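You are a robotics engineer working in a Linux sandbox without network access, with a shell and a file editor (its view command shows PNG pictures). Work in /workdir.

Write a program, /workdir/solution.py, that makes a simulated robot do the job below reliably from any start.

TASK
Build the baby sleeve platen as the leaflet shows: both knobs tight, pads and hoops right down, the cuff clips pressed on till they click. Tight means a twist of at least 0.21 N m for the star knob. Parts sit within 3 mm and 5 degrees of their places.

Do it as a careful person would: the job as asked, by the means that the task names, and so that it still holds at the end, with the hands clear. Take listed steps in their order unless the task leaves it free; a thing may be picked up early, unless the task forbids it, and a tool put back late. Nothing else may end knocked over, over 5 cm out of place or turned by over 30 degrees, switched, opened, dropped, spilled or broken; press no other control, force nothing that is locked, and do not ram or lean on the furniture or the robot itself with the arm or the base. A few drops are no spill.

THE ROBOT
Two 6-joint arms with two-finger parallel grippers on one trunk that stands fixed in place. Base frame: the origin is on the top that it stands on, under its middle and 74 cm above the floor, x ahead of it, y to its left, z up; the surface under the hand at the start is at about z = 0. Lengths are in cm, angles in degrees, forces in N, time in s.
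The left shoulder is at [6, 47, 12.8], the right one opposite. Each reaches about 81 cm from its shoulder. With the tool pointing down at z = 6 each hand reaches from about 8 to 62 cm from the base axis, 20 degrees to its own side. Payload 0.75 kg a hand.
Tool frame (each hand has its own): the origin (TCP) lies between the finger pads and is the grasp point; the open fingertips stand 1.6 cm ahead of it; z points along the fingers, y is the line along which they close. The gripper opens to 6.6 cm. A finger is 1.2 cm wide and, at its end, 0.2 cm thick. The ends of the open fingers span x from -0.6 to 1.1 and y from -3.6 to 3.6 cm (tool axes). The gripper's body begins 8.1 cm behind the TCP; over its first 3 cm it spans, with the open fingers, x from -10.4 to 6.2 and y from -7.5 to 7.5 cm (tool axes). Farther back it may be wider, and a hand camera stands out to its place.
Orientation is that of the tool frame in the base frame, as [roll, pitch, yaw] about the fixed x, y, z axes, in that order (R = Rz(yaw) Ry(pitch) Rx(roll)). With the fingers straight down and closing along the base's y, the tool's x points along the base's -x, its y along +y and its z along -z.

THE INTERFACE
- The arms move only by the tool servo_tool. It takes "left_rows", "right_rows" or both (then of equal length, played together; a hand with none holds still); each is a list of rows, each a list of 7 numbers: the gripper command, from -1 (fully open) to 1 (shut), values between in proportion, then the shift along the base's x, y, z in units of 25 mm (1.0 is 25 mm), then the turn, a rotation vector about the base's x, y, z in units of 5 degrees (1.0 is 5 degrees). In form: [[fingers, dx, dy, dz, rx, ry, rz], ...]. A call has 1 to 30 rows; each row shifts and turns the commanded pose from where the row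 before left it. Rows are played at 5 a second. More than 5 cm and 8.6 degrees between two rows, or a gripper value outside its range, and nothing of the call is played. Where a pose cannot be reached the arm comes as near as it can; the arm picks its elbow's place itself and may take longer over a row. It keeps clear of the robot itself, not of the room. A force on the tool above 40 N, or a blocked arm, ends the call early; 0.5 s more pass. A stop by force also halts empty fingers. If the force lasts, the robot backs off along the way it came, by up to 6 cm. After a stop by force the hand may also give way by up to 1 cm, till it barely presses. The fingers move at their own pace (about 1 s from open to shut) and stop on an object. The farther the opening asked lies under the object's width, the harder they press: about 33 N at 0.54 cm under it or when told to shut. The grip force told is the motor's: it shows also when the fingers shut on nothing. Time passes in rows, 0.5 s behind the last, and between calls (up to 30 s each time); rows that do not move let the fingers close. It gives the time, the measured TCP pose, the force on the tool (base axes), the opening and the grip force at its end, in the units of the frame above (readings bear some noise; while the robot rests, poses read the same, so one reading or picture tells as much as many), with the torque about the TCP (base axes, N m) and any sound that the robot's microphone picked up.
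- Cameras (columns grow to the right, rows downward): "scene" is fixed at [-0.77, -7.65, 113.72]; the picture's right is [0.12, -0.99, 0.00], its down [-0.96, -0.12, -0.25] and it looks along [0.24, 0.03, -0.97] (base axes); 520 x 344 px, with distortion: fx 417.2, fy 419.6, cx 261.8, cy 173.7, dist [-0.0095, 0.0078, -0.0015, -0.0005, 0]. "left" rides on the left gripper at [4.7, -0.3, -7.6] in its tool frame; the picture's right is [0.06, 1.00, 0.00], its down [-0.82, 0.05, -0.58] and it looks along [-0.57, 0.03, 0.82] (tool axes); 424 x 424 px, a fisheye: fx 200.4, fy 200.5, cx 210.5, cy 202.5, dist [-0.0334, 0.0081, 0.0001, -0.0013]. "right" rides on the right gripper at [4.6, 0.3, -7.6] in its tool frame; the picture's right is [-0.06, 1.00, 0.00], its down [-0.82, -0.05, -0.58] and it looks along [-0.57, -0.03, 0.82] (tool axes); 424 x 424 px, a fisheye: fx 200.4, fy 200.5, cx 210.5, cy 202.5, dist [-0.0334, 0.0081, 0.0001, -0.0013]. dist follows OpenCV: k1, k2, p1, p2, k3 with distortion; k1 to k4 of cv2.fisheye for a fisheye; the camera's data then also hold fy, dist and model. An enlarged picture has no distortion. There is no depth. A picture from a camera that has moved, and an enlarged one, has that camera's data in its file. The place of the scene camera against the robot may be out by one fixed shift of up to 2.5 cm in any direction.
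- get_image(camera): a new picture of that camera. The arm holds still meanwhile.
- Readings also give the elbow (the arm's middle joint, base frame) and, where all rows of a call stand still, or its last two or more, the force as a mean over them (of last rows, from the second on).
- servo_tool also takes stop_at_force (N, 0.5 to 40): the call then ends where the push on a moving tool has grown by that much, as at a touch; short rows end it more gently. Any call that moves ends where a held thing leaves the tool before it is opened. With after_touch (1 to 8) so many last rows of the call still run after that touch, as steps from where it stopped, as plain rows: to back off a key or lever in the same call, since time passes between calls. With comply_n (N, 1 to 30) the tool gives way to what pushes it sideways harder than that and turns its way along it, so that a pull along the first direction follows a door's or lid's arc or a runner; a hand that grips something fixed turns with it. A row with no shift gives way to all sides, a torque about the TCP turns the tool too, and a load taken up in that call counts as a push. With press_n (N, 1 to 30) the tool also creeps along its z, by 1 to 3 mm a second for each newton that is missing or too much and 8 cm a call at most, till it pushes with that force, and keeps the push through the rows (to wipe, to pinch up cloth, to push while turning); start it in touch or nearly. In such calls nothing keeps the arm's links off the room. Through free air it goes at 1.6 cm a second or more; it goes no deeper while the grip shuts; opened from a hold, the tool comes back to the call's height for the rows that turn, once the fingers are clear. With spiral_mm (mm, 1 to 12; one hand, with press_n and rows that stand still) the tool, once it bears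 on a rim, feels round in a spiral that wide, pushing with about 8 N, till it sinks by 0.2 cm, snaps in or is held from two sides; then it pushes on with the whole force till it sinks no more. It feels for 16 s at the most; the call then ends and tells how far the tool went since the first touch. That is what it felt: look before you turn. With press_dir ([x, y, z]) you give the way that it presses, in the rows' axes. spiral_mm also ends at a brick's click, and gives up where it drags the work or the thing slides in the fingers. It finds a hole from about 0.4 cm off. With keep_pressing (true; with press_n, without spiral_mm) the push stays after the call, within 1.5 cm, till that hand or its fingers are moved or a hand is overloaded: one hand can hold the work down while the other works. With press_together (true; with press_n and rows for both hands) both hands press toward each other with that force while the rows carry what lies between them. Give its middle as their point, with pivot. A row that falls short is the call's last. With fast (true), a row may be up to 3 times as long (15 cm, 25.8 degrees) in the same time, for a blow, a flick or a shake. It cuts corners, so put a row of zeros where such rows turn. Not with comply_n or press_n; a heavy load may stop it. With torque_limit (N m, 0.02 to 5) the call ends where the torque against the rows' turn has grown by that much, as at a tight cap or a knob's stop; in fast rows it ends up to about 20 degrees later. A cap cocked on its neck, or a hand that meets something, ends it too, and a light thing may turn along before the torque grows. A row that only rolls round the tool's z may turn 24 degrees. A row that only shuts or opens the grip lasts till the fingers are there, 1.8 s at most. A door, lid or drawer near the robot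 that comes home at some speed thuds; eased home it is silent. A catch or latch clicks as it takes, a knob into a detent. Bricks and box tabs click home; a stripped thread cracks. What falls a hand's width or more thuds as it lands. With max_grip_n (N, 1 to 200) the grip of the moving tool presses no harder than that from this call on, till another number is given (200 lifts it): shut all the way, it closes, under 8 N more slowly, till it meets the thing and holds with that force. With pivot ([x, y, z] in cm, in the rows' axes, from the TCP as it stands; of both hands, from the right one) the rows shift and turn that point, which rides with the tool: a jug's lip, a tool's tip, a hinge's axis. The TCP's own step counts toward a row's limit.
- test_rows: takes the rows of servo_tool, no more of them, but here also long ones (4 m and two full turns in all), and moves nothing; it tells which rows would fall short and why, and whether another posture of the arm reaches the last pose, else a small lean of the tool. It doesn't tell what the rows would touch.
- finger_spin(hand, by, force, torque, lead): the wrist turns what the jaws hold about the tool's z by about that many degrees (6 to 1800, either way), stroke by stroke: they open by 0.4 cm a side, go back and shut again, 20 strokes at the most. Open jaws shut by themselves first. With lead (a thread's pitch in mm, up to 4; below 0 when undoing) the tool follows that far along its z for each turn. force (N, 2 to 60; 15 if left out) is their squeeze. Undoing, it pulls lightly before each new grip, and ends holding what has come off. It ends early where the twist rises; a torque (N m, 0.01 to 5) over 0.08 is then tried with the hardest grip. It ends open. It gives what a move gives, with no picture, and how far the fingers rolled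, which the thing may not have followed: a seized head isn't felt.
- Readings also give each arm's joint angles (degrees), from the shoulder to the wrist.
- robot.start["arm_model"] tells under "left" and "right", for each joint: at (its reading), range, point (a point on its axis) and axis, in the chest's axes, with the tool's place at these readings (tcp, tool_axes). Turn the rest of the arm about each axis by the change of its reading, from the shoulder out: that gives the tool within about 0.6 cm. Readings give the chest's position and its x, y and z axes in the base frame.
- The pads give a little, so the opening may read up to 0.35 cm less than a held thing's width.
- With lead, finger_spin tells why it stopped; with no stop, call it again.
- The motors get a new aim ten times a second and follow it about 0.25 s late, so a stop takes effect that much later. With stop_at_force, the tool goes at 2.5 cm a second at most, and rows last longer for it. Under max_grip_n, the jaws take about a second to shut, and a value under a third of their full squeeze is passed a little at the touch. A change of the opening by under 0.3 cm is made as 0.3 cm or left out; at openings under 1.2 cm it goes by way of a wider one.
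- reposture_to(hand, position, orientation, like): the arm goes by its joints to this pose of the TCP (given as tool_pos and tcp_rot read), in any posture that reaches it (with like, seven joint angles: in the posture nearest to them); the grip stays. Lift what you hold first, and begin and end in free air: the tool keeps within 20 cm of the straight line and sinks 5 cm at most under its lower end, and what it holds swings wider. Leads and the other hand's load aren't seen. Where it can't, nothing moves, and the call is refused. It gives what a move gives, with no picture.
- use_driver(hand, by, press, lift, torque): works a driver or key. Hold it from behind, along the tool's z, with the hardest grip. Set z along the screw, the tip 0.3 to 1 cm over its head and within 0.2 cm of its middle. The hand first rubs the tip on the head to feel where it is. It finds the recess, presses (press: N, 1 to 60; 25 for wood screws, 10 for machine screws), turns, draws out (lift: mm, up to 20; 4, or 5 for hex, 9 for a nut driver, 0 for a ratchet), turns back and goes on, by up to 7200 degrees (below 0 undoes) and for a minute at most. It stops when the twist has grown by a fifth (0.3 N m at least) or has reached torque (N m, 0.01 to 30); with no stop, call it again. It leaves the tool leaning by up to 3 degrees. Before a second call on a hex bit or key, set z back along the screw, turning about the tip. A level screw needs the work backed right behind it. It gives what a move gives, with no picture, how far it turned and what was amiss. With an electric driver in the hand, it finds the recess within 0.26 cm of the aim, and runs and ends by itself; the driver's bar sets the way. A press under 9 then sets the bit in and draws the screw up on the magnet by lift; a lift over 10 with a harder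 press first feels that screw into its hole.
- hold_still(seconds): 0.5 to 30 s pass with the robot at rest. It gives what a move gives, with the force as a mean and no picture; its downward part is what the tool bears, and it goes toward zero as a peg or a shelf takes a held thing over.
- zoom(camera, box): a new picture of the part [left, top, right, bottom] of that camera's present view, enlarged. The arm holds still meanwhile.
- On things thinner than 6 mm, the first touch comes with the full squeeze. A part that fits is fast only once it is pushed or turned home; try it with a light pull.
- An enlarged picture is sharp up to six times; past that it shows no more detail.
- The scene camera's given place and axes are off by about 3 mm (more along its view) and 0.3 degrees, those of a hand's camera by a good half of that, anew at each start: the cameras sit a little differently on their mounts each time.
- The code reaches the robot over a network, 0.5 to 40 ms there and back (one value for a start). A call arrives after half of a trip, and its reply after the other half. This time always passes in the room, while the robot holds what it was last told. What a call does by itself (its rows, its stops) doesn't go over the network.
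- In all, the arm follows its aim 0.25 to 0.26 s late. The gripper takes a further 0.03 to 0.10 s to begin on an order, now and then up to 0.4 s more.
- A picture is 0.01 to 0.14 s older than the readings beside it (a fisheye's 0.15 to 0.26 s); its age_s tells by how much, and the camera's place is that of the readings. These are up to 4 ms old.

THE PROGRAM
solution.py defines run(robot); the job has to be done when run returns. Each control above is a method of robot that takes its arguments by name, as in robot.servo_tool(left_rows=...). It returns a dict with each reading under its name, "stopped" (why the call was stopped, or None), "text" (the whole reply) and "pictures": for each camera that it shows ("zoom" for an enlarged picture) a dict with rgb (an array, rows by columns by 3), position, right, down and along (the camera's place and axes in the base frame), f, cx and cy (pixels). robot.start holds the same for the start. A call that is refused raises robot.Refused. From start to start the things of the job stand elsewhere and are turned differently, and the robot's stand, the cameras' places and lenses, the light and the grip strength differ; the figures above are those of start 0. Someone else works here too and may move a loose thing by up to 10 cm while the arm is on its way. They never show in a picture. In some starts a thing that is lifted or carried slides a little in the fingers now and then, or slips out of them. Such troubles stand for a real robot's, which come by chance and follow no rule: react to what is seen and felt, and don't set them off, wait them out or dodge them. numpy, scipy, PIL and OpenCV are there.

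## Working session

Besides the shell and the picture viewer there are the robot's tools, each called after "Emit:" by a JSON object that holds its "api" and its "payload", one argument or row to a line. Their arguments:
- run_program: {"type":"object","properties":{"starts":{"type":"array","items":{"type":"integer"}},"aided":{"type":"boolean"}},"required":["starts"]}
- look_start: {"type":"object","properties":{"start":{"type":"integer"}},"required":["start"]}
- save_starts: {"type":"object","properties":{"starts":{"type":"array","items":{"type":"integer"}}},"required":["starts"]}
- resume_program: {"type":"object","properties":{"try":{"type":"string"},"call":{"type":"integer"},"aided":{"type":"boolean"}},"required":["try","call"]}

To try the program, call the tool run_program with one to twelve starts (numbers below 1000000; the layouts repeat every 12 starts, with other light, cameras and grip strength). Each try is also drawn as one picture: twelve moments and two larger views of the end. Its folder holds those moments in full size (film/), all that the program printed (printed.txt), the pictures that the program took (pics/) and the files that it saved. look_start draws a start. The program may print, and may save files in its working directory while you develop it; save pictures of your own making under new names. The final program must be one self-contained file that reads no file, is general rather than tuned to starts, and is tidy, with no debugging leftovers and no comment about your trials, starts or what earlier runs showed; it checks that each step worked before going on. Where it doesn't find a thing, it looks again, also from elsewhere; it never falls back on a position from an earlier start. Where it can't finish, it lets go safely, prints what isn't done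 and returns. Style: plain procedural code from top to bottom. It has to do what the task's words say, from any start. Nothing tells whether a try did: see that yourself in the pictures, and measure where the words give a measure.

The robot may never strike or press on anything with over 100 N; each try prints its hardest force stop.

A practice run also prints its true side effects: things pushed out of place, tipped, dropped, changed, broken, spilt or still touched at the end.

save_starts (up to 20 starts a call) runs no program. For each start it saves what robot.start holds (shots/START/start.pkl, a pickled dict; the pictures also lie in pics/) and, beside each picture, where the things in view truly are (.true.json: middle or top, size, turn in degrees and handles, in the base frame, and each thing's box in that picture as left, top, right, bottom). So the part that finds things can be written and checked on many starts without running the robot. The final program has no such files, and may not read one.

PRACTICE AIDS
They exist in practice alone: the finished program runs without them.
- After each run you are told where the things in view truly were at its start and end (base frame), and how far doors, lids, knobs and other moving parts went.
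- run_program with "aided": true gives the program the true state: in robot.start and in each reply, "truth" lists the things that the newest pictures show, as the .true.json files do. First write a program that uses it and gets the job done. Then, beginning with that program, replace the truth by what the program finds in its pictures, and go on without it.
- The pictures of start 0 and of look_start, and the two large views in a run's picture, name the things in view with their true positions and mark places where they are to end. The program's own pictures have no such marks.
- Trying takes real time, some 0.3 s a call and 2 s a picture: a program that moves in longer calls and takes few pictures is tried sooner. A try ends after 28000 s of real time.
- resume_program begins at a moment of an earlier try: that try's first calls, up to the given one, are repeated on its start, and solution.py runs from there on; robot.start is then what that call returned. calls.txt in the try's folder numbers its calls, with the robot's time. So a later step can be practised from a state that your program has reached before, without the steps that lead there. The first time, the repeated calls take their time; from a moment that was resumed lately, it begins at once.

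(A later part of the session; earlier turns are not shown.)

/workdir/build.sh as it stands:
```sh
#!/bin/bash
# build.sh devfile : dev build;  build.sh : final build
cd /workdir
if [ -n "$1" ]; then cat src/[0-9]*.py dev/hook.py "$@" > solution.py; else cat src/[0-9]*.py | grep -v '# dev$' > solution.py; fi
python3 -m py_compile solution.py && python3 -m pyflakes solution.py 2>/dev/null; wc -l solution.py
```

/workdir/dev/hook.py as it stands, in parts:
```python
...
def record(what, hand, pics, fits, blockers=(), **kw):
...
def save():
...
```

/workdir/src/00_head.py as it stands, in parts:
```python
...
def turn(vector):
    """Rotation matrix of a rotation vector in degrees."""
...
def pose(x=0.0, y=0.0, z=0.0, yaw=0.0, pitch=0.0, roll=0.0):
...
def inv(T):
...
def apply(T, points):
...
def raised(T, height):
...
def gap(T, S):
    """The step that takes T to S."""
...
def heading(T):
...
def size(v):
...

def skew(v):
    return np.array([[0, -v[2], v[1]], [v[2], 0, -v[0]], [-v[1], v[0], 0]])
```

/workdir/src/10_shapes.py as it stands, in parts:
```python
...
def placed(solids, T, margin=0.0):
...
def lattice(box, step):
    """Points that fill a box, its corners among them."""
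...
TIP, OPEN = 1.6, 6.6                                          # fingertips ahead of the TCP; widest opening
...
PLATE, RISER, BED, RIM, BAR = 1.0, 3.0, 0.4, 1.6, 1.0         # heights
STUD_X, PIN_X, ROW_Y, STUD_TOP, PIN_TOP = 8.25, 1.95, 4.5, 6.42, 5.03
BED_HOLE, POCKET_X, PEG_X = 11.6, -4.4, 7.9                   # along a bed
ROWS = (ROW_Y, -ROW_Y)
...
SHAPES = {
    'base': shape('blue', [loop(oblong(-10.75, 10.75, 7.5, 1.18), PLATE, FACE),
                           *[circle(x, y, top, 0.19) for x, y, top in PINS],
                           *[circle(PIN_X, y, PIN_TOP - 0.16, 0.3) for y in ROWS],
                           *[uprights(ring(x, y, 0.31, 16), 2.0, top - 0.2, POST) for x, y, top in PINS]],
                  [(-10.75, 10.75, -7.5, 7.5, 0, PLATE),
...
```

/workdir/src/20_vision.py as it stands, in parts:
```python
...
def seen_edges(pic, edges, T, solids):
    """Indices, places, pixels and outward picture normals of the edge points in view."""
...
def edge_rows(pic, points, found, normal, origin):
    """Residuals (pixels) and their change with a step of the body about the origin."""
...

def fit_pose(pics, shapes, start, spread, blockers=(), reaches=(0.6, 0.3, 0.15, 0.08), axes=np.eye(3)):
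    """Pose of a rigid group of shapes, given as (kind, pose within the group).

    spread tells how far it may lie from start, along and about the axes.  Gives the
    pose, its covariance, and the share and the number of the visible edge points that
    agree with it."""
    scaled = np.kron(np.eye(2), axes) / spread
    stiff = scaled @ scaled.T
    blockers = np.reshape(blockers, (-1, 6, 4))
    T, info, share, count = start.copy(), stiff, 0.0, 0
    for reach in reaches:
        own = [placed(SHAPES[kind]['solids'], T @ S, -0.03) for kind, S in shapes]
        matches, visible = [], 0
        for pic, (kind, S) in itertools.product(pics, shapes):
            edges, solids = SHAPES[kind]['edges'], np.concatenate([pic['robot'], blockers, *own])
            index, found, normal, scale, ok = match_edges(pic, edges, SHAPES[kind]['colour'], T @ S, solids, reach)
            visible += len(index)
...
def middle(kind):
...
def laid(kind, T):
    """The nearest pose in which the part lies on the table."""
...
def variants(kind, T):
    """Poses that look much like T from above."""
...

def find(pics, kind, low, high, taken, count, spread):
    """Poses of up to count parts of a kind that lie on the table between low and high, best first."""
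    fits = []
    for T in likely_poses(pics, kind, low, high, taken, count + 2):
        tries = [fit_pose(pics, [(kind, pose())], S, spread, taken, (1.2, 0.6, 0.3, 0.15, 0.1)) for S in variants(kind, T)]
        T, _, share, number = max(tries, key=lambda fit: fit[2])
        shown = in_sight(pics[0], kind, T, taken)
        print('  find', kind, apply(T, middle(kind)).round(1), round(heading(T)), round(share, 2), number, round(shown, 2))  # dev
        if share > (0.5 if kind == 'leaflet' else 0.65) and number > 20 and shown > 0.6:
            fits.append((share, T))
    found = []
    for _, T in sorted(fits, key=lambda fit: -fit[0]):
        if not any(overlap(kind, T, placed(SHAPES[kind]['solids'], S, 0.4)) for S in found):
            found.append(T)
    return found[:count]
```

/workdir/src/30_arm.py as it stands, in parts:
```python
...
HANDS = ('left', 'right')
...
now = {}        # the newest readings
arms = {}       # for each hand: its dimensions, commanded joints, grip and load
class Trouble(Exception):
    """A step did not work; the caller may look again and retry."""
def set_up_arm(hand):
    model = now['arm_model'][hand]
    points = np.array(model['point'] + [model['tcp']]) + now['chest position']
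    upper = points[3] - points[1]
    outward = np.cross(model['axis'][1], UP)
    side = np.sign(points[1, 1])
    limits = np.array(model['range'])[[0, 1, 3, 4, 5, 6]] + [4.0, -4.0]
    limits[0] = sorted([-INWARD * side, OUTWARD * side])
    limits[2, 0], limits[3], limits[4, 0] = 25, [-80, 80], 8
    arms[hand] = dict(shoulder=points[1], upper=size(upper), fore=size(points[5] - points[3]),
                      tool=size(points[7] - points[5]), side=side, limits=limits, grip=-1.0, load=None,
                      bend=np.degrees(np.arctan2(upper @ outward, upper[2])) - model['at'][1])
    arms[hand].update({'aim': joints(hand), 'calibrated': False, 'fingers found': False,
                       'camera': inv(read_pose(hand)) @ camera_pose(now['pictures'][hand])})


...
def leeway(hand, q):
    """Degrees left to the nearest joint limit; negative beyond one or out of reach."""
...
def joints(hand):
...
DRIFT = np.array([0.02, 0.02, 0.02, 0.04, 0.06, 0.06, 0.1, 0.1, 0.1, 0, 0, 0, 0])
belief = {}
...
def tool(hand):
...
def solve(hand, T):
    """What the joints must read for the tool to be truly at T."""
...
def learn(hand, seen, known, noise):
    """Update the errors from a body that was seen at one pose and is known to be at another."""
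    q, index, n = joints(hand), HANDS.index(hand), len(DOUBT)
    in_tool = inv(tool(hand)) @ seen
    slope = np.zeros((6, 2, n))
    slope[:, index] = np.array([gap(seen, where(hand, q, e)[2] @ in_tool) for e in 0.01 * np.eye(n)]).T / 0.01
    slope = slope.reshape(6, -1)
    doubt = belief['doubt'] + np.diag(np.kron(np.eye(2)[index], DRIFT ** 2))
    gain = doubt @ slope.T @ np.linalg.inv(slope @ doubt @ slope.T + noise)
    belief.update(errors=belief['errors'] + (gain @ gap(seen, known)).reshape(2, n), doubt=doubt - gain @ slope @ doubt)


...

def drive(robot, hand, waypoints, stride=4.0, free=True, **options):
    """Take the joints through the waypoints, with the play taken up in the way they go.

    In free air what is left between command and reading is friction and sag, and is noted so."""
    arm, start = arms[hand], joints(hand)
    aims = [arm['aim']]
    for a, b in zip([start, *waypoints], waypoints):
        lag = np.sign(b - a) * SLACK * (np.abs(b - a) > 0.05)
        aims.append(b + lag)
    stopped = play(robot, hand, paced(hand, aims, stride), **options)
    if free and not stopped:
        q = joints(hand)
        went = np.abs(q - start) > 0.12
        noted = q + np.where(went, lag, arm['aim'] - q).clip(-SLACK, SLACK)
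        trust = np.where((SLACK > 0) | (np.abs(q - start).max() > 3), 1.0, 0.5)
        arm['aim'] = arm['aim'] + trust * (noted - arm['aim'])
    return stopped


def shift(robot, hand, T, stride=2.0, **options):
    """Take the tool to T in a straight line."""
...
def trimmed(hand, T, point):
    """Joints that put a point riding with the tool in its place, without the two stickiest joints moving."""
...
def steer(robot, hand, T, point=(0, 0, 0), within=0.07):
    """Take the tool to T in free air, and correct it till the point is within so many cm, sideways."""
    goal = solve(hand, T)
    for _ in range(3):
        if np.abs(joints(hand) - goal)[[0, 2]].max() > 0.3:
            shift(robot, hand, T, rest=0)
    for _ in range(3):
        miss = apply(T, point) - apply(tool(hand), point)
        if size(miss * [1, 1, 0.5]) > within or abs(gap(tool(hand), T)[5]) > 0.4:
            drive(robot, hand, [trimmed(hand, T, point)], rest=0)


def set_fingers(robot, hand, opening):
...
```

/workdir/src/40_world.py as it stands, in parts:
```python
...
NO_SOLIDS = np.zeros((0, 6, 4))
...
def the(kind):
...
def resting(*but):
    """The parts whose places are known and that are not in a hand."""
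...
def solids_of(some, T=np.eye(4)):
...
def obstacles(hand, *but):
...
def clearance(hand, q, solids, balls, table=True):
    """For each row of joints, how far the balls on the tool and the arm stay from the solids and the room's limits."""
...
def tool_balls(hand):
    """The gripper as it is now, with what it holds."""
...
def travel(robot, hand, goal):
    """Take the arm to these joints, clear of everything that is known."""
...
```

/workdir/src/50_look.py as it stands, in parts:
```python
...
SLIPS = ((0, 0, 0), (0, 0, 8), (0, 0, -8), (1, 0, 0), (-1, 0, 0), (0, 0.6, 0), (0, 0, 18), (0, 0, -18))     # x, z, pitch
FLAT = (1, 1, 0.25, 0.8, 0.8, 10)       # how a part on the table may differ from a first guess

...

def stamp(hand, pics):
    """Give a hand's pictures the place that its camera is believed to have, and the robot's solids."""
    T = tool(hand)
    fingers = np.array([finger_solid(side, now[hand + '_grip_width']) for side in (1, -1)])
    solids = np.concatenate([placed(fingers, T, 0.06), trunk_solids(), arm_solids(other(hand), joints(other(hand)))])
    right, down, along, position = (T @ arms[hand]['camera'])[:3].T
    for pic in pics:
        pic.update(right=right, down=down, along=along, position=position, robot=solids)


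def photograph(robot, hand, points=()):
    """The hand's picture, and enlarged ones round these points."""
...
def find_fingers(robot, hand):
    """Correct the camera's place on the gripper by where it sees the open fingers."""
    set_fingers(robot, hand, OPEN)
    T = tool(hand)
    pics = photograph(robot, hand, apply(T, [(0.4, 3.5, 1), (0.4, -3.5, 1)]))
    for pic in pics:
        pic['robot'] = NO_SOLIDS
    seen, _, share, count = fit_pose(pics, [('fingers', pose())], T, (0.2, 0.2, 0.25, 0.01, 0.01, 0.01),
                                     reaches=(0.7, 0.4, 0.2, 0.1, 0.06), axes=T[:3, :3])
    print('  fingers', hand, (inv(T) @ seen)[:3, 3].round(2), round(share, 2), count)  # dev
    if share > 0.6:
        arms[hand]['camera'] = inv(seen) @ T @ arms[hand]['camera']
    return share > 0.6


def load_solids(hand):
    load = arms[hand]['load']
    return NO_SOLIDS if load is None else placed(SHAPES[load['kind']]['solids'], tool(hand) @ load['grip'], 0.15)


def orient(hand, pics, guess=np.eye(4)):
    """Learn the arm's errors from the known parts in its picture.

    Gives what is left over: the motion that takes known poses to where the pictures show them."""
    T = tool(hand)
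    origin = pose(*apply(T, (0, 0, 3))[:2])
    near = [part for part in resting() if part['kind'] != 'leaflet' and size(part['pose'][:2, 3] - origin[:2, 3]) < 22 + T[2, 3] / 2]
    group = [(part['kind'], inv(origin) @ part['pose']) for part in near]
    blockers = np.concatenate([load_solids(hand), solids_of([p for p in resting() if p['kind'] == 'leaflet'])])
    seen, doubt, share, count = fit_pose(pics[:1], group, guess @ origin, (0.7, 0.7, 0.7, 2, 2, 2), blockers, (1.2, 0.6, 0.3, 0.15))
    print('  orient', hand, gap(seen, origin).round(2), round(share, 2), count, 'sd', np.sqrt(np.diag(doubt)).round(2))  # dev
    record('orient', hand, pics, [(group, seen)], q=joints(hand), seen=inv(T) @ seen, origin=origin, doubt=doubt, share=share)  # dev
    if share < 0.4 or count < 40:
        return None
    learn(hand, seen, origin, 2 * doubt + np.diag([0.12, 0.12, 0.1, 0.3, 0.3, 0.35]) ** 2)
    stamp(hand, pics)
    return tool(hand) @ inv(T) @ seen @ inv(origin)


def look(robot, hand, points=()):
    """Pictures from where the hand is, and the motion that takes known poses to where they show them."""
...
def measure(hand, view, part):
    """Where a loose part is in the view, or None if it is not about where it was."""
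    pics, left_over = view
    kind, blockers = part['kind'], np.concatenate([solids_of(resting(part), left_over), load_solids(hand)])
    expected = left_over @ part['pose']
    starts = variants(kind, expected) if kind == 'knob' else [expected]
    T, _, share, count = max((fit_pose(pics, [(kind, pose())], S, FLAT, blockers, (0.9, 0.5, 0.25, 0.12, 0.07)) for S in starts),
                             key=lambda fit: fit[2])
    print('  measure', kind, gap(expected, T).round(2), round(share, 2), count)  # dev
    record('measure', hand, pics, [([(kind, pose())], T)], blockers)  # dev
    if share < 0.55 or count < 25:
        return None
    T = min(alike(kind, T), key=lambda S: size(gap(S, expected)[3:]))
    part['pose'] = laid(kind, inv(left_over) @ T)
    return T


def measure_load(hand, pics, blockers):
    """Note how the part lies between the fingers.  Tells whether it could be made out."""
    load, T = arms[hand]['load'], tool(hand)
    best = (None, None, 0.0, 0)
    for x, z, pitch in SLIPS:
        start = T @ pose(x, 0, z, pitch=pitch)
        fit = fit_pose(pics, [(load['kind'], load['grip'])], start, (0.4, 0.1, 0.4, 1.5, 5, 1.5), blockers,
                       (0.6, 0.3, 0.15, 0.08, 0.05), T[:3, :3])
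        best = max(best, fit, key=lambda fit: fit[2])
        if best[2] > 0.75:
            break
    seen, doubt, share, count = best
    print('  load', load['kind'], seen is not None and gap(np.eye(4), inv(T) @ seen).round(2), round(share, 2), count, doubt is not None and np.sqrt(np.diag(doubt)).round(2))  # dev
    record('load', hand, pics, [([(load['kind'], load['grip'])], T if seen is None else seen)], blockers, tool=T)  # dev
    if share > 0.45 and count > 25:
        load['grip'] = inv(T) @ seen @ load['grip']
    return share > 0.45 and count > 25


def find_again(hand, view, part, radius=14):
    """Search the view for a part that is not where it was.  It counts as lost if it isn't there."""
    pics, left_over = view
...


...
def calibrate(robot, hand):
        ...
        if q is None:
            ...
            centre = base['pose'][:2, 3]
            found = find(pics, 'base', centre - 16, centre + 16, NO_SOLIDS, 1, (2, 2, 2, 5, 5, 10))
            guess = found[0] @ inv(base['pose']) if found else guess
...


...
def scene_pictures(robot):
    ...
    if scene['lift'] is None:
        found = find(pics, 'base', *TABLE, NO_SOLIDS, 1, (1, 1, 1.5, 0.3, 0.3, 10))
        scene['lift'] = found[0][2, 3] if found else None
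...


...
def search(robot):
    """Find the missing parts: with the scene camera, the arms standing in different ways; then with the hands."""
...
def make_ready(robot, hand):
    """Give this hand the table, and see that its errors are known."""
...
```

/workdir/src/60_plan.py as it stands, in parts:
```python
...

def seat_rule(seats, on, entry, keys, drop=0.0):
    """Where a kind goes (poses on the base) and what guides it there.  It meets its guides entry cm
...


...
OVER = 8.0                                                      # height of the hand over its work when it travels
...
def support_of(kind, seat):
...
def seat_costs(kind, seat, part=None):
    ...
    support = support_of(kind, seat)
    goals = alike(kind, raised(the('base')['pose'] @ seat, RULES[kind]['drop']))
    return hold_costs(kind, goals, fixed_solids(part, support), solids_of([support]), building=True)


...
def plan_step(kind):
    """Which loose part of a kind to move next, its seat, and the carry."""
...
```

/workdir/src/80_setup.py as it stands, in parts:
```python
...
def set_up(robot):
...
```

```bash
cd /workdir
python3 - <<'E'
s=open('src/20_vision.py').read()
s=s.replace('''def fit_pose(pics, shapes, start, spread, blockers=(), reaches=(0.6, 0.3, 0.15, 0.08), axes=np.eye(3)):
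    """Pose of a rigid group of shapes, given as (kind, pose within the group).

    spread tells how far it may lie from start, along and about the axes.  Gives the
    pose, its covariance, and the share and the number of the visible edge points that
    agree with it."""
    scaled = np.kron(np.eye(2), axes) / spread
    stiff = scaled @ scaled.T
''','''def fit_pose(pics, shapes, start, doubt, blockers, reaches):
    """Pose of a rigid group of shapes, given as (kind, pose within the group), near start with this covariance.

    Gives the pose, its covariance, and the share and the number of the visible edge
    points that agree with it."""
    stiff = np.linalg.inv(doubt)
''')
s=s.replace("def find(pics, kind, low, high, taken, count, spread):","def find(pics, kind, low, high, taken, count, doubt):").replace("[(kind, pose())], S, spread, taken","[(kind, pose())], S, doubt, taken")
open('src/20_vision.py','w').write(s)
s=open('src/00_head.py').read()
s=s.replace('''def skew(v):
    return np.array([[0, -v[2], v[1]], [v[2], 0, -v[0]], [-v[1], v[0], 0]])
''','''def spread(*deviations, axes=np.eye(4)):
    """Covariance of a step with these deviations along and about the axes of a pose."""
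    scaled = np.kron(np.eye(2), axes[:3, :3]) * deviations
    return scaled @ scaled.T
''')
open('src/00_head.py','w').write(s)

s=open('src/30_arm.py').read()
s=s.replace('''    """Update the errors from a body that was seen at one pose and is known to be at another."""''','''    """Update the errors from a body seen at one pose and known to be at another.  Tells whether that was credible."""''')
s=s.replace('''    gain = doubt @ slope.T @ np.linalg.inv(slope @ doubt @ slope.T + noise)
    belief.update(errors=belief['errors'] + (gain @ gap(seen, known)).reshape(2, n), doubt=doubt - gain @ slope @ doubt)
''','''    miss, weight = gap(seen, known), np.linalg.inv(slope @ doubt @ slope.T + noise)
    print('    surprise', round(miss @ weight @ miss, 1))  # dev
    if miss @ weight @ miss > 36:
        belief['doubt'] = doubt + np.diag(np.kron(np.eye(2)[index], (3 * DRIFT) ** 2))
        return False
    gain = doubt @ slope.T @ weight
    belief.update(errors=belief['errors'] + (gain @ miss).reshape(2, n), doubt=doubt - gain @ slope @ doubt)
    return True
''')
s=s.replace("""'calibrated': False, 'fingers found': False,""","""'calibrated': False, 'fingers found': False, 'lens': now['pictures'][hand],""")
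s=s.replace('''def drive(robot, hand, waypoints, stride=4.0, free=True, **options):
    """Take the joints through the waypoints, with the play taken up in the way they go.

    In free air what is left between command and reading is friction and sag, and is noted so."""''','''def push(hand):
    return now[hand + '_wrist_force'][2]


def drive(robot, hand, waypoints, stride=4.0, touch=np.inf, **options):
    """Take the joints through the waypoints, with the play taken up in the way they go.

    While the upward force stays under touch, what is left between command and reading
    is friction and sag, and is noted so."""''').replace("    if free and not stopped:","    if push(hand) < touch and not stopped:")
s=s.replace('''            drive(robot, hand, [trimmed(hand, T, point)], rest=0)
''','''            drive(robot, hand, [trimmed(hand, T, point)], rest=0)
    print('    steered', (apply(tool(hand), point) - apply(T, point)).round(2), gap(T, tool(hand))[3:].round(1))  # dev
''')
open('src/30_arm.py','w').write(s)

s=open('src/50_look.py').read()
s=s.replace("FLAT = (1, 1, 0.25, 0.8, 0.8, 10)       #","FLAT = spread(1, 1, 0.25, 0.8, 0.8, 10)  #")
s=s.replace('''def stamp(hand, pics):
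    """Give a hand's pictures the place that its camera is believed to have, and the robot's solids."""
    T = tool(hand)
''','''def stamp(hand, pics, T):
    """Give a hand's pictures the place that its camera has with the tool at T, and the robot's solids."""
''').replace("stamp(hand, pics)","stamp(hand, pics, tool(hand))")
s=s.replace("""T, (0.2, 0.2, 0.25, 0.01, 0.01, 0.01),
                                     reaches=(0.7, 0.4, 0.2, 0.1, 0.06), axes=T[:3, :3])""","""T, spread(0.2, 0.2, 0.25, 0.01, 0.01, 0.01, axes=T),
                                     NO_SOLIDS, (0.7, 0.4, 0.2, 0.1, 0.06))""")
s=s.replace("""guess @ origin, (0.7, 0.7, 0.7, 2, 2, 2), blockers, (1.2, 0.6, 0.3, 0.15))""","""guess @ origin, spread(0.7, 0.7, 0.7, 2, 2, 2), blockers, reaches)""")
s=s.replace("""    seen, doubt, share, count = fit_pose(pics[:1], group""","""    reaches = (0.7, 0.35, 0.15) if arms[hand]['calibrated'] else (1.2, 0.6, 0.3, 0.15)
    seen, doubt, share, count = fit_pose(pics[:1], group""")
s=s.replace("""    if share < 0.4 or count < 40:
        return None
    learn(hand, seen, origin, 2 * doubt + np.diag([0.12, 0.12, 0.1, 0.3, 0.3, 0.35]) ** 2)
""","""    if share < 0.4 or count < 40 or not learn(hand, seen, origin, 2 * doubt + spread(0.12, 0.12, 0.1, 0.3, 0.3, 0.35)):
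        return None
""")
s=s.replace("1, (2, 2, 2, 5, 5, 10))","1, spread(2, 2, 2, 5, 5, 10))").replace("1, (1, 1, 1.5, 0.3, 0.3, 10))","1, spread(1, 1, 1.5, 0.3, 0.3, 10))")
a=s.index("def measure_load");b=s.index("def find_again")
s=s[:a]+'''def measure_load(hand, pics):
    """Note how the part lies between the fingers.  Tells whether it could be made out."""
    load, T = arms[hand]['load'], tool(hand)
    shapes, doubt = [(load['kind'], load['grip'])], spread(0.4, 0.1, 0.4, 1.5, 5, 1.5, axes=T)
    best = fit_pose(pics, shapes, T, doubt, NO_SOLIDS, (0.12, 0.08, 0.05))
    for k, (x, z, pitch) in enumerate(SLIPS):
        if best[2] > (0.75 if k else 0.88):
            break
        fit = fit_pose(pics, shapes, T @ pose(x, 0, z, pitch=pitch), doubt, NO_SOLIDS, (0.6, 0.3, 0.15, 0.08, 0.05))
        best = fit if fit[2] > best[2] + 0.02 else best
    seen, doubt, share, count = best
    print('  load', load['kind'], gap(np.eye(4), inv(T) @ seen).round(2), round(share, 2), count, np.sqrt(np.diag(doubt))[3:].round(2), k)  # dev
    record('load', hand, pics, [(shapes, seen)], tool=T)  # dev
    if share > 0.45 and count > 25:
        load['grip'] = inv(T) @ seen @ load['grip']
    return share > 0.45 and count > 25


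'''+s[b:]
s=s.replace('''def load_solids(hand):
    load = arms[hand]['load']
    return NO_SOLIDS if load is None else placed(SHAPES[load['kind']]['solids'], tool(hand) @ load['grip'], 0.15)''','''def load_solids(hand, T):
    load = arms[hand]['load']
    return NO_SOLIDS if load is None else placed(SHAPES[load['kind']]['solids'], T @ load['grip'], 0.12)''')
s=s.replace("[load_solids(hand), solids_of([p","[load_solids(hand, T), solids_of([p").replace("left_over), load_solids(hand)])","left_over), load_solids(hand, tool(hand))])")
open('src/50_look.py','w').write(s)
E
cat > src/70_act.py <<'E'


# ---------------------------------------------------------------- taking and putting down

FINGERTIP = (0.36, 0, TIP)


def key_points(part, T):
    return apply(T, np.vstack([middle(part['kind']), RULES[part['kind']]['keys']]))


def holding(hand):
    load = arms[hand]['load']
    return load is not None and abs(now[hand + '_grip_width'] - load['width']) < 0.6


def check_load(hand, pics):
    kind = arms[hand]['load']['kind']
    if not holding(hand):
        raise Trouble('the %s slipped out of the fingers' % kind)
    if not measure_load(hand, pics):
        raise Trouble("can't make out the %s in the fingers" % kind)


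def look_at_load(robot, hand):
    part = arms[hand]['load']
    check_load(hand, photograph(robot, hand, key_points(part, tool(hand) @ part['grip'])))


def rise(robot, hand, height):
    stopped = shift(robot, hand, raised(tool(hand), height))
    if stopped:
        raise Trouble(stopped)


def pick(robot, hand, part, way):
    """Take a loose part by this hold, and lift it."""
    kind = part['kind']
    set_fingers(robot, hand, way['gape'])
    travel(robot, hand, solve(hand, raised(part['pose'] @ way['pose'], OVER)))
    top = apply(part['pose'], SHAPES[kind]['hull'])[:, 2].max()
    for height in (top + 1.2 - apply(part['pose'] @ way['pose'], FINGERTIP)[2], 0, None):
        view = look(robot, hand, [apply(part['pose'], middle(kind))])
        seen = measure(hand, view, part)
        if seen is None:
            find_again(hand, view, part)
            raise Trouble('the %s is not where it was' % kind)
        if height is not None:
            steer(robot, hand, raised(seen @ way['pose'], height), FINGERTIP, 0.15 if height else 0.08)
    print('  at grasp', gap(seen @ way['pose'], tool(hand)).round(2))  # dev
    part.update(grip=inv(tool(hand)) @ seen, width=way['width'])
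    part['grip'][1, 3] -= apply(part['grip'], middle(kind))[1]
    width = set_fingers(robot, hand, 0)
    print('  width', width, now[hand + '_finger_force'])  # dev
    if abs(width - way['width']) > 0.5:
        raise Trouble('the fingers missed the %s' % kind)
    arms[hand]['load'] = part
    rise(robot, hand, OVER)
    look_at_load(robot, hand)
    print('  grip vs hold', gap(inv(way['pose']), part['grip']).round(2))  # dev


def let_go(robot, hand):
    part = arms[hand]['load']
    set_fingers(robot, hand, part['width'] + 1.0)
    arms[hand]['load'] = None
    rise(robot, hand, 5)
    set_fingers(robot, hand, OPEN)


def lower(robot, hand, goal, limit=7.0):
    """Take the tool down to the goal in short steps, or till it bears on something.  Gives the height left."""
    for _ in range(int(gap(goal, tool(hand))[2] / 0.8) + 4):
        left = gap(goal, tool(hand))[2]
        if left < 0.08:
            break
        stopped = shift(robot, hand, raised(goal, max(left - 0.9, -0.05)), 0.5, touch=3.5, rest=0)
        print('    lower', gap(goal, tool(hand)).round(2), now[hand + '_wrist_force'], stopped)  # dev
        if stopped or push(hand) > limit:
            break
    return gap(goal, tool(hand))[2]


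def put_down(robot, hand, place):
    """Set what the hand holds down on the table."""
    part = arms[hand]['load']
    travel(robot, hand, solve(hand, raised(place @ inv(part['grip']), OVER)))
    pics, left_over = look(robot, hand)
    check_load(hand, pics)
    goal = left_over @ place @ inv(part['grip'])
    steer(robot, hand, raised(goal, 1.0), within=0.3)
    lower(robot, hand, raised(goal, -0.1), 12)
    part['pose'] = laid(part['kind'], place)
    let_go(robot, hand)


# ---------------------------------------------------------------- building in

FINE = (0.3, 0.15, 0.08, 0.05)
NUDGES = ((0, 0), (0, 0), (0.18, 0), (-0.18, 0), (0, 0.18), (0, -0.18))      # where to try when a part won't go on


def move_assembly(T):
    the('base')['pose'] = T
    for part in parts:
        if part['seat'] is not None:
            part['pose'] = T @ part['seat']


def guides(kind, T):
    return apply(raised(T, RULES[kind]['entry']), RULES[kind]['keys'])


def support_shapes(kind, seat):
    """The part that guides a kind to its seat, and its shape as a group in the seat's frame."""
    support = support_of(kind, seat)
    nominal = np.eye(4) if support['seat'] is None else support['seat']
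    return support, [(support['kind'], inv(seat) @ nominal)]


def best_view(hand, kind, seat, near):
    """The tool pose beside near from which the camera tells most about the seat's guides."""
    support, ((name, S),) = support_shapes(kind, seat)
    T, solids = the('base')['pose'] @ seat, solids_of(resting(support))
    poses = np.array([pose(*turn([0, 0, heading(T)]) @ step) @ near for step in lattice((-6, 6, -6, 6, 0, 0), 3)])
    q = solve(hand, poses)
    poses = poses[(leeway(hand, q) > 1) & (clearance(hand, q, obstacles(hand), tool_balls(hand)) > 1.5)]
    costs = []
    for P in poses:
        pic = dict(arms[hand]['lens'])
        stamp(hand, [pic], P)
        blockers = np.concatenate([pic['robot'], solids, load_solids(hand, P), placed(SHAPES[name]['solids'], T @ S, -0.03)])
        _, points, uv, normal = seen_edges(pic, SHAPES[name]['edges'], T @ S, blockers)
        variance = 0
        for guide in guides(kind, T):
            rows = edge_rows(pic, points, uv, normal, guide)[1]
            variance += np.trace(np.linalg.inv(np.linalg.inv(spread(0.3, 0.3, 0.2, 0.5, 0.5, 1.5)) + rows.T @ rows / 3)[:2, :2])
        costs.append(variance / len(RULES[kind]['keys']) + (0.007 * size(gap(near, P)[:3])) ** 2)
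    print('  view', len(poses) and (gap(near, poses[np.argmin(costs)])[:2].round(1), np.sqrt(min(costs)).round(2)))  # dev
    return poses[np.argmin(costs)] if costs else near


def fit_seat(hand, pics, kind, seat, expected, doubt, reaches=FINE):
    """The seat's pose as the pictures show it, its covariance, and whether it could be made out."""
    support, shapes = support_shapes(kind, seat)
    seen_as_known = expected @ inv(the('base')['pose'] @ seat)
    blockers = np.concatenate([solids_of(resting(support), seen_as_known), load_solids(hand, tool(hand))])
    seen, found, share, count = fit_pose(pics, shapes, expected, doubt, blockers, reaches)
    record('support', hand, pics, [(shapes, seen)], blockers)  # dev
    print('  support', gap(expected, seen).round(2), round(share, 2), count, np.sqrt(np.diag(found)).round(2))  # dev
    return (seen, found, True) if share > 0.5 and count > 25 else (expected, doubt, False)


def sight_seat(robot, hand, kind, seat):
    """Look at a seat from where it shows best.  Gives its pose as seen, and the covariance."""
    base, part = the('base'), arms[hand]['load']
    near = raised(base['pose'] @ seat, RULES[kind]['entry'] + 3.5) @ inv(part['grip'])
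    travel(robot, hand, solve(hand, best_view(hand, kind, seat, near)))
    pics, left_over = look(robot, hand, [*guides(kind, base['pose'] @ seat), *key_points(part, tool(hand) @ part['grip'])])
    check_load(hand, pics)
    seen, doubt, made_out = fit_seat(hand, pics, kind, seat, left_over @ base['pose'] @ seat,
                                     spread(0.4, 0.4, 0.12, 0.35, 0.35, 2), (0.6, *FINE))
    if not made_out:
        raise Trouble("can't make out the seat of the %s" % kind)
    if RULES[kind]['on'] == 'base':
        move_assembly(laid('base', inv(left_over) @ seen @ inv(seat)))
    return seen, doubt


def misfit(kind, state):
    """How far a part's keys lie beside their guides at most, and how high the highest is, given its pose on the seat."""
    keys = RULES[kind]['keys']
    off = apply(state, keys) - keys
    print('  state', off.round(2).tolist(), gap(np.eye(4), state)[3:].round(1))  # dev
    return np.linalg.norm(off[:, :2], axis=1).max(), off[:, 2].max()


def slide_on(robot, hand, seat):
    """Lower the held part onto its guides.  Gives the seat's pose as seen."""
    part = arms[hand]['load']
    kind = part['kind']
    rule = RULES[kind]
    for nudge in NUDGES:
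        seen, doubt = sight_seat(robot, hand, kind, seat)
        steer(robot, hand, raised(seen, rule['entry'] + 1.3) @ inv(part['grip']), within=0.3)
        pics = photograph(robot, hand, [*guides(kind, seen), *key_points(part, tool(hand) @ part['grip'])])
        check_load(hand, pics)
        seen = fit_seat(hand, pics, kind, seat, seen, 2 * doubt + spread(0.04, 0.04, 0.04, 0.1, 0.1, 0.1))[0]
        aim = seen @ pose(*nudge)
        steer(robot, hand, raised(aim, rule['entry'] + 0.3) @ inv(part['grip']), apply(part['grip'], rule['keys'].mean(0)), 0.05)
        for height in rule['stages']:
            lower(robot, hand, raised(aim, height) @ inv(part['grip']))
            look_at_load(robot, hand)
            beside, above = misfit(kind, inv(seen) @ tool(hand) @ part['grip'])
            if beside > 0.45 or above > height + rule['slack']:
                break
        else:
            return seen
        rise(robot, hand, rule['entry'] + 2 - min(above, rule['entry']))
    raise Trouble("the %s won't go onto its seat" % kind)


def inspect(robot, hand, part):
    """How far a built-in part lies beside and above its seat, as seen from where the hand is."""
    kind, seat = part['kind'], part['seat']
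    pics, left_over = look(robot, hand, key_points(part, part['pose']))
    seen, _, made_out = fit_seat(hand, pics, kind, seat, left_over @ part['pose'], spread(0.3, 0.3, 0.1, 0.3, 0.3, 1.5), (0.6, *FINE))
    blockers = solids_of(resting(part), seen @ inv(part['pose']))
    starts = variants(kind, seen) if kind == 'knob' else [seen]
    T, _, share, count = max((fit_pose(pics, [(kind, pose())], S, spread(0.2, 0.2, 0.3, 2, 2, 10), blockers, FINE) for S in starts),
                             key=lambda fit: fit[2])
    record('inspect', hand, pics, [([(kind, pose())], T)], blockers)  # dev
    print('  inspect', kind, round(share, 2), count)  # dev
    return misfit(kind, inv(seen) @ T) if made_out and share > 0.5 and count > 25 else (np.inf, np.inf)


def build_in(robot, hand, seat):
    part = arms[hand]['load']
    seen = slide_on(robot, hand, seat)
    if part['kind'] == 'knob':
        screw_down(robot, hand, seen)
    part.update(seat=seat, pose=the('base')['pose'] @ seat)
    let_go(robot, hand)
    inspect(robot, hand, part)
E
python3 - <<'E'
s=open('/workdir/src/60_plan.py').read()
a=s.index("def seat_rule");b=s.index("BUILT =")
s=s[:a]+'''def seat_rule(seats, on, entry, keys, stages, slack=0.35):
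    """Where a kind goes (poses on the base) and what guides it there.

    It meets its guides entry cm above its seat, at the keys (x, y on the part).  It is
    lowered to each of the stages (heights) in turn, and may then be slack cm too high."""
    return dict(seats=seats, on=on, entry=entry, keys=np.c_[keys, np.zeros(len(keys))], stages=stages, slack=slack)


BED_X, DECK = STUD_X - BED_HOLE, PLATE + RISER
RULES = dict(
    riser=seat_rule([pose(STUD_X - 8, y, PLATE) for y in ROWS], 'base', STUD_TOP - PLATE, [(8, 0), (1.7, 0)], (4.6, 3.2, 0)),
    bed=seat_rule([pose(BED_X, y, DECK) for y in ROWS], 'base', STUD_TOP - DECK, [(BED_HOLE, 0), (5.3, 0)], (1.6, 0)),
    bar=seat_rule([pose(STUD_X, 0, DECK + BED, 90)], 'base', STUD_TOP - DECK - BED, [(ROW_Y, 0), (-ROW_Y, 0)], (1.2, 0)),
    knob=seat_rule([pose(STUD_X, y, DECK + BED + BAR) for y in ROWS], 'base', STUD_TOP - DECK - BED - BAR, [(0, 0)], (0.7,)),
    pad=seat_rule([pose(BED_X + POCKET_X, y, DECK + 1.0) for y in ROWS], 'bed', RIM - 1.0, [(6, 0), (-6, 0)], (0.2,)),
    hoop=seat_rule([pose(BED_X + POCKET_X, y, DECK + BED) for y in ROWS], 'bed', RIM - BED + 0.3, [(7, 0), (-7, 0)], (0,)),
    clip=seat_rule([pose(BED_X + PEG_X, y, DECK + BED) for y in ROWS], 'bed', RIM - BED, [(0, 1.8), (0, -1.8)], (0.4,)))
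'''+s[b:]
s=s.replace("RULES[kind]['drop']","RULES[kind]['stages'][-1]")
open('/workdir/src/60_plan.py','w').write(s)
E
cat > dev/e11.py <<'E'
def show():
    print('   NOW', {k: now[k] for k in now if k in ('stopped', 'sound')}, [l for l in now['text'].split('\n') if not l.startswith(('left_', 'right_', 'chest', 't:'))], [(now[h + '_wrist_force'], now[h + '_ft_torque'], now[h + '_grip_width']) for h in HANDS if now[h + '_tool_pos'][2] < 20])

def screw_down(robot, hand, seen):
    part = arms[hand]['load']
    for k in range(4):
        T0 = tool(hand)
        now.update(robot.finger_spin(hand=hand, by=900, force=15, torque=0.3, lead=1.0)); show()
        print('   moved', gap(T0, tool(hand)).round(2), (inv(seen) @ tool(hand))[:3, 3])
        record('spin', hand, photograph(robot, hand, [seen[:3, 3]]), [])
    arms[hand]['aim'] = joints(hand)

def run(robot):
    set_up(robot)
    try:
        search(robot)
        for kind in ('riser', 'riser', 'bed', 'bed', 'bar', 'knob', 'knob', 'pad', 'pad', 'hoop', 'hoop', 'clip', 'clip'):
            for attempt in range(4):
                try:
                    part, plan = plan_step(kind)
                    cost, hand, way, target, final = plan
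                    print('PLAN', kind, hand, final, gap(np.eye(4), way['pose']).round(1), target[:3, 3])
                    make_ready(robot, hand)
                    pick(robot, hand, part, way)
                    if final:
                        build_in(robot, hand, target)
                        break
                    put_down(robot, hand, target)
                except Trouble as trouble:
                    print('TROUBLE', trouble)
                    if arms[hand]['load']: return
                    rise(robot, hand, 5)
    finally:
        save()
E
cat > pl.sh <<'E'
#!/bin/bash
# pl.sh run from to
grep -v -e '  find ' -e travel -e surprise -e orient runs/$1*/printed.txt | sed -n "/$2/,/${3:-ZZZZ}/p" | awk '/\[rec/{printf " #%s", $2; next}{printf "\n%s", $0}' | sed -e 's/  */ /g' -e 's/\[ /[/g' -e 's/ \]/]/g' -e 's/ None$//' | cut -c1-${W:-170}
E
chmod +x pl.sh; ./build.sh dev/e11.py
```

```text
1673 solution.py
```

Emit:
{"api": "run_program", "payload": {
  "starts": [5]
}}

```text
start 5: the program crashed; ended at 141 s after 158 calls; force stops 0; side effects: none; picture: runs/021_start5/film.png
truly, at the start (base frame, cm): platen base middle [25.5, 1.7, 3.2], turned -90.0 degrees; bed riser middle [30.7, 29.5, 1.5], turned -100.0 degrees; sleeve bed middle [12.8, 26.9, 0.8], turned 57.0 degrees; bed pad middle [36.5, 8.6, 0.5], turned -89.0 degrees; small hoop middle [49.6, 29.8, 0.7], turned 84.0 degrees; bed riser middle [29.6, -20.3, 1.5], turned -96.0 degrees; sleeve bed middle [20.0, -24.3, 0.8], turned -92.0 degrees; bed pad middle [45.2, -7.7, 0.5], turned 55.0 degrees; small hoop middle [45.2, -26.1, 0.7], turned 179.0 degrees; bridge bar middle [45.6, 8.9, 0.5], turned -29.0 degrees; cuff clip middle [23.2, 50.2, 0.8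], turned -135.0 degrees; star knob middle [33.2, 43.9, 1.2], turned -3.0 degrees; cuff clip middle [30.7, -34.4, 0.8], turned 153.0 degrees; star knob middle [39.1, -39.4, 1.2], turned 10.0 degrees; leaflet middle [65.8, -4.2, 13.3], turned -92.0 degrees
truly, at the end (base frame, cm): platen base middle [25.5, 1.7, 3.2], turned -90.0 degrees; bed riser middle [38.6, 28.0, 1.5], turned -125.0 degrees; sleeve bed middle [12.8, 26.9, 0.8], turned 57.0 degrees; bed pad middle [36.5, 8.6, 0.5], turned -89.0 degrees; small hoop middle [49.6, 29.8, 0.7], turned 84.0 degrees; bed riser middle [30.1, 1.6, 2.5], turned -90.0 degrees; sleeve bed middle [20.0, -24.3, 0.8], turned -92.0 degrees; bed pad middle [45.2, -7.7, 0.5], turned 55.0 degrees; small hoop middle [45.2, -26.1, 0.7], turned 179.0 degrees; bridge bar middle [45.6, 8.9, 0.5], turned -29.0 degrees; cuff clip middle [23.2, 50.2, 0.8], turned -135.0 degrees; star knob middle [33.2, 43.9, 1.2], turned -3.0 degrees; cuff clip middle [30.7, -34.4, 0.8], turned 153.0 degrees; star knob middle [39.1, -39.4, 1.2], turned 10.0 degrees
-0.  ] [-2.6, -3.6, 3.7] None
    lower [-0.04 -0.02  0.13 -0.04  0.07 -0.  ] [-1.8, -2.7, 7.4] None
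  load riser [-0.02 -0.01  0.04  0.08 -0.49 -0.03] 0.91 239 [0.12 0.59 0.04] 0
    [rec 30 t=123 cpu=16]
  state [[0.06, -0.05, 0.14], [0.06, -0.06, 0.08]] [-0.1 -0.5  0. ]
  orient right [-0.02  0.03 -0.04  0.13 -0.03 -0.04] 0.81 718 sd [0.   0.01 0.01 0.06 0.05 0.03]
    [rec 31 t=128 cpu=17]
    surprise 0.3
    [rec 32 t=128 cpu=17]
  support [-0.01 -0.03  0.02  0.03 -0.12  0.02] 0.91 379 [0.   0.01 0.01 0.06 0.06 0.05]
    [rec 33 t=128 cpu=17]
  inspect riser 0.96 276
  state [[-0.05, 0.08, -0.01], [-0.05, 0.05, -0.07]] [ 0.1 -0.6  0.3]
  plan riser False [4.1] 0
PLAN riser left True [  1.6   0.    2.6 180.    0.    0. ] [ 0.25 -4.5   1.  ]
  travel right [  0. -20. 100.   0. 100.   0.] ways 1 room 2.4 2.2
  travel left [ -37.   -4.  119.   -1.   67. -122.] ways 1 room 6.0 2.5
  orient left [-0.06  0.1   0.01  0.1   0.22 -0.1 ] 0.77 489 sd [0.01 0.01 0.01 0.09 0.05 0.04]
    [rec 34 t=136 cpu=17]
    surprise 0.7
  measure riser [-0.01 -0.    0.02 -0.03  0.04 -0.02] 0.88 226
    [rec 35 t=136 cpu=17]
    steered [-0.09  0.04 -0.15] [0.2 0.5 0.2]
  orient left [-0.   -0.04  0.09 -0.07 -0.3  -0.09] 0.5 236 sd [0.02 0.02 0.01 0.08 0.09 0.09]
    [rec 36 t=138 cpu=17]
    surprise 0.8
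  measure riser [-0.1  -0.07  0.22 -0.1   0.01  0.7 ] 0.07 16
    [rec 37 t=138 cpu=17]
  find riser [38.1 28.8  1.5] 55 0.44 38 0.54
  find riser [34.8 24.1  1.5] 55 0.36 34 0.6
  find riser [31.9 19.9  1.5] -125 0.38 33 0.56
TROUBLE the riser is not where it was
Traceback (most recent call last):
  File "solution.py", line 1659, in run
    part, plan = plan_step(kind)
                 ~~~~~~~~~^^^^^^
  File "solution.py", line 1365, in plan_step
    best = np.argmin(costs + 0.9 * costs[::-1] * (len(costs) == 4))
ValueError: attempt to get argmin of an empty sequence
```

```bash
cd /workdir; ls; ls src dev runs; wc -l src/*.py
```

```text
__pycache__
build.sh
dev
m.png
m2.png
m_det.png
m_scene.png
mont.py
pics
pl.sh
runs
shots
solution.py
src
start0
dev:
_all.py
baseT.pkl
bedT.pkl
c0.py
e1.py
e10.py
e11.py
e12.py
e2.py
e3.py
e4.py
e5.py
e6.py
e7.py
e8.py
explib.py
g_base.py
g_fing.py
g_fing2.py
g_parts.py
geo0.py
gl.py
hook.py
k0.py
ov0.py
p1.py
p2.py
p3.py
p4.py
t1.py
t2.py
t3.py
t4.py
t_find.py
t_stud0.png
t_stud1.png
v.py
xl.py

runs:
002_start11
003_start11
004_start0
005_start0
006_start0
007_start0
008_start0
009_start0
010_start9
011_start0
012_start0
012_start5
013_start0
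014_start0
015_start0
016_start0
017_start1
017_start4
017_start9
018_start5
019_start5
020_start5
021_start5

src:
00_head.py
10_shapes.py
20_vision.py
30_arm.py
40_world.py
50_look.py
60_plan.py
70_act.py
80_setup.py
   81 src/00_head.py
  169 src/10_shapes.py
  305 src/20_vision.py
  251 src/30_arm.py
  148 src/40_world.py
  254 src/50_look.py
  161 src/60_plan.py
  224 src/70_act.py
   15 src/80_setup.py
 1608 total
```

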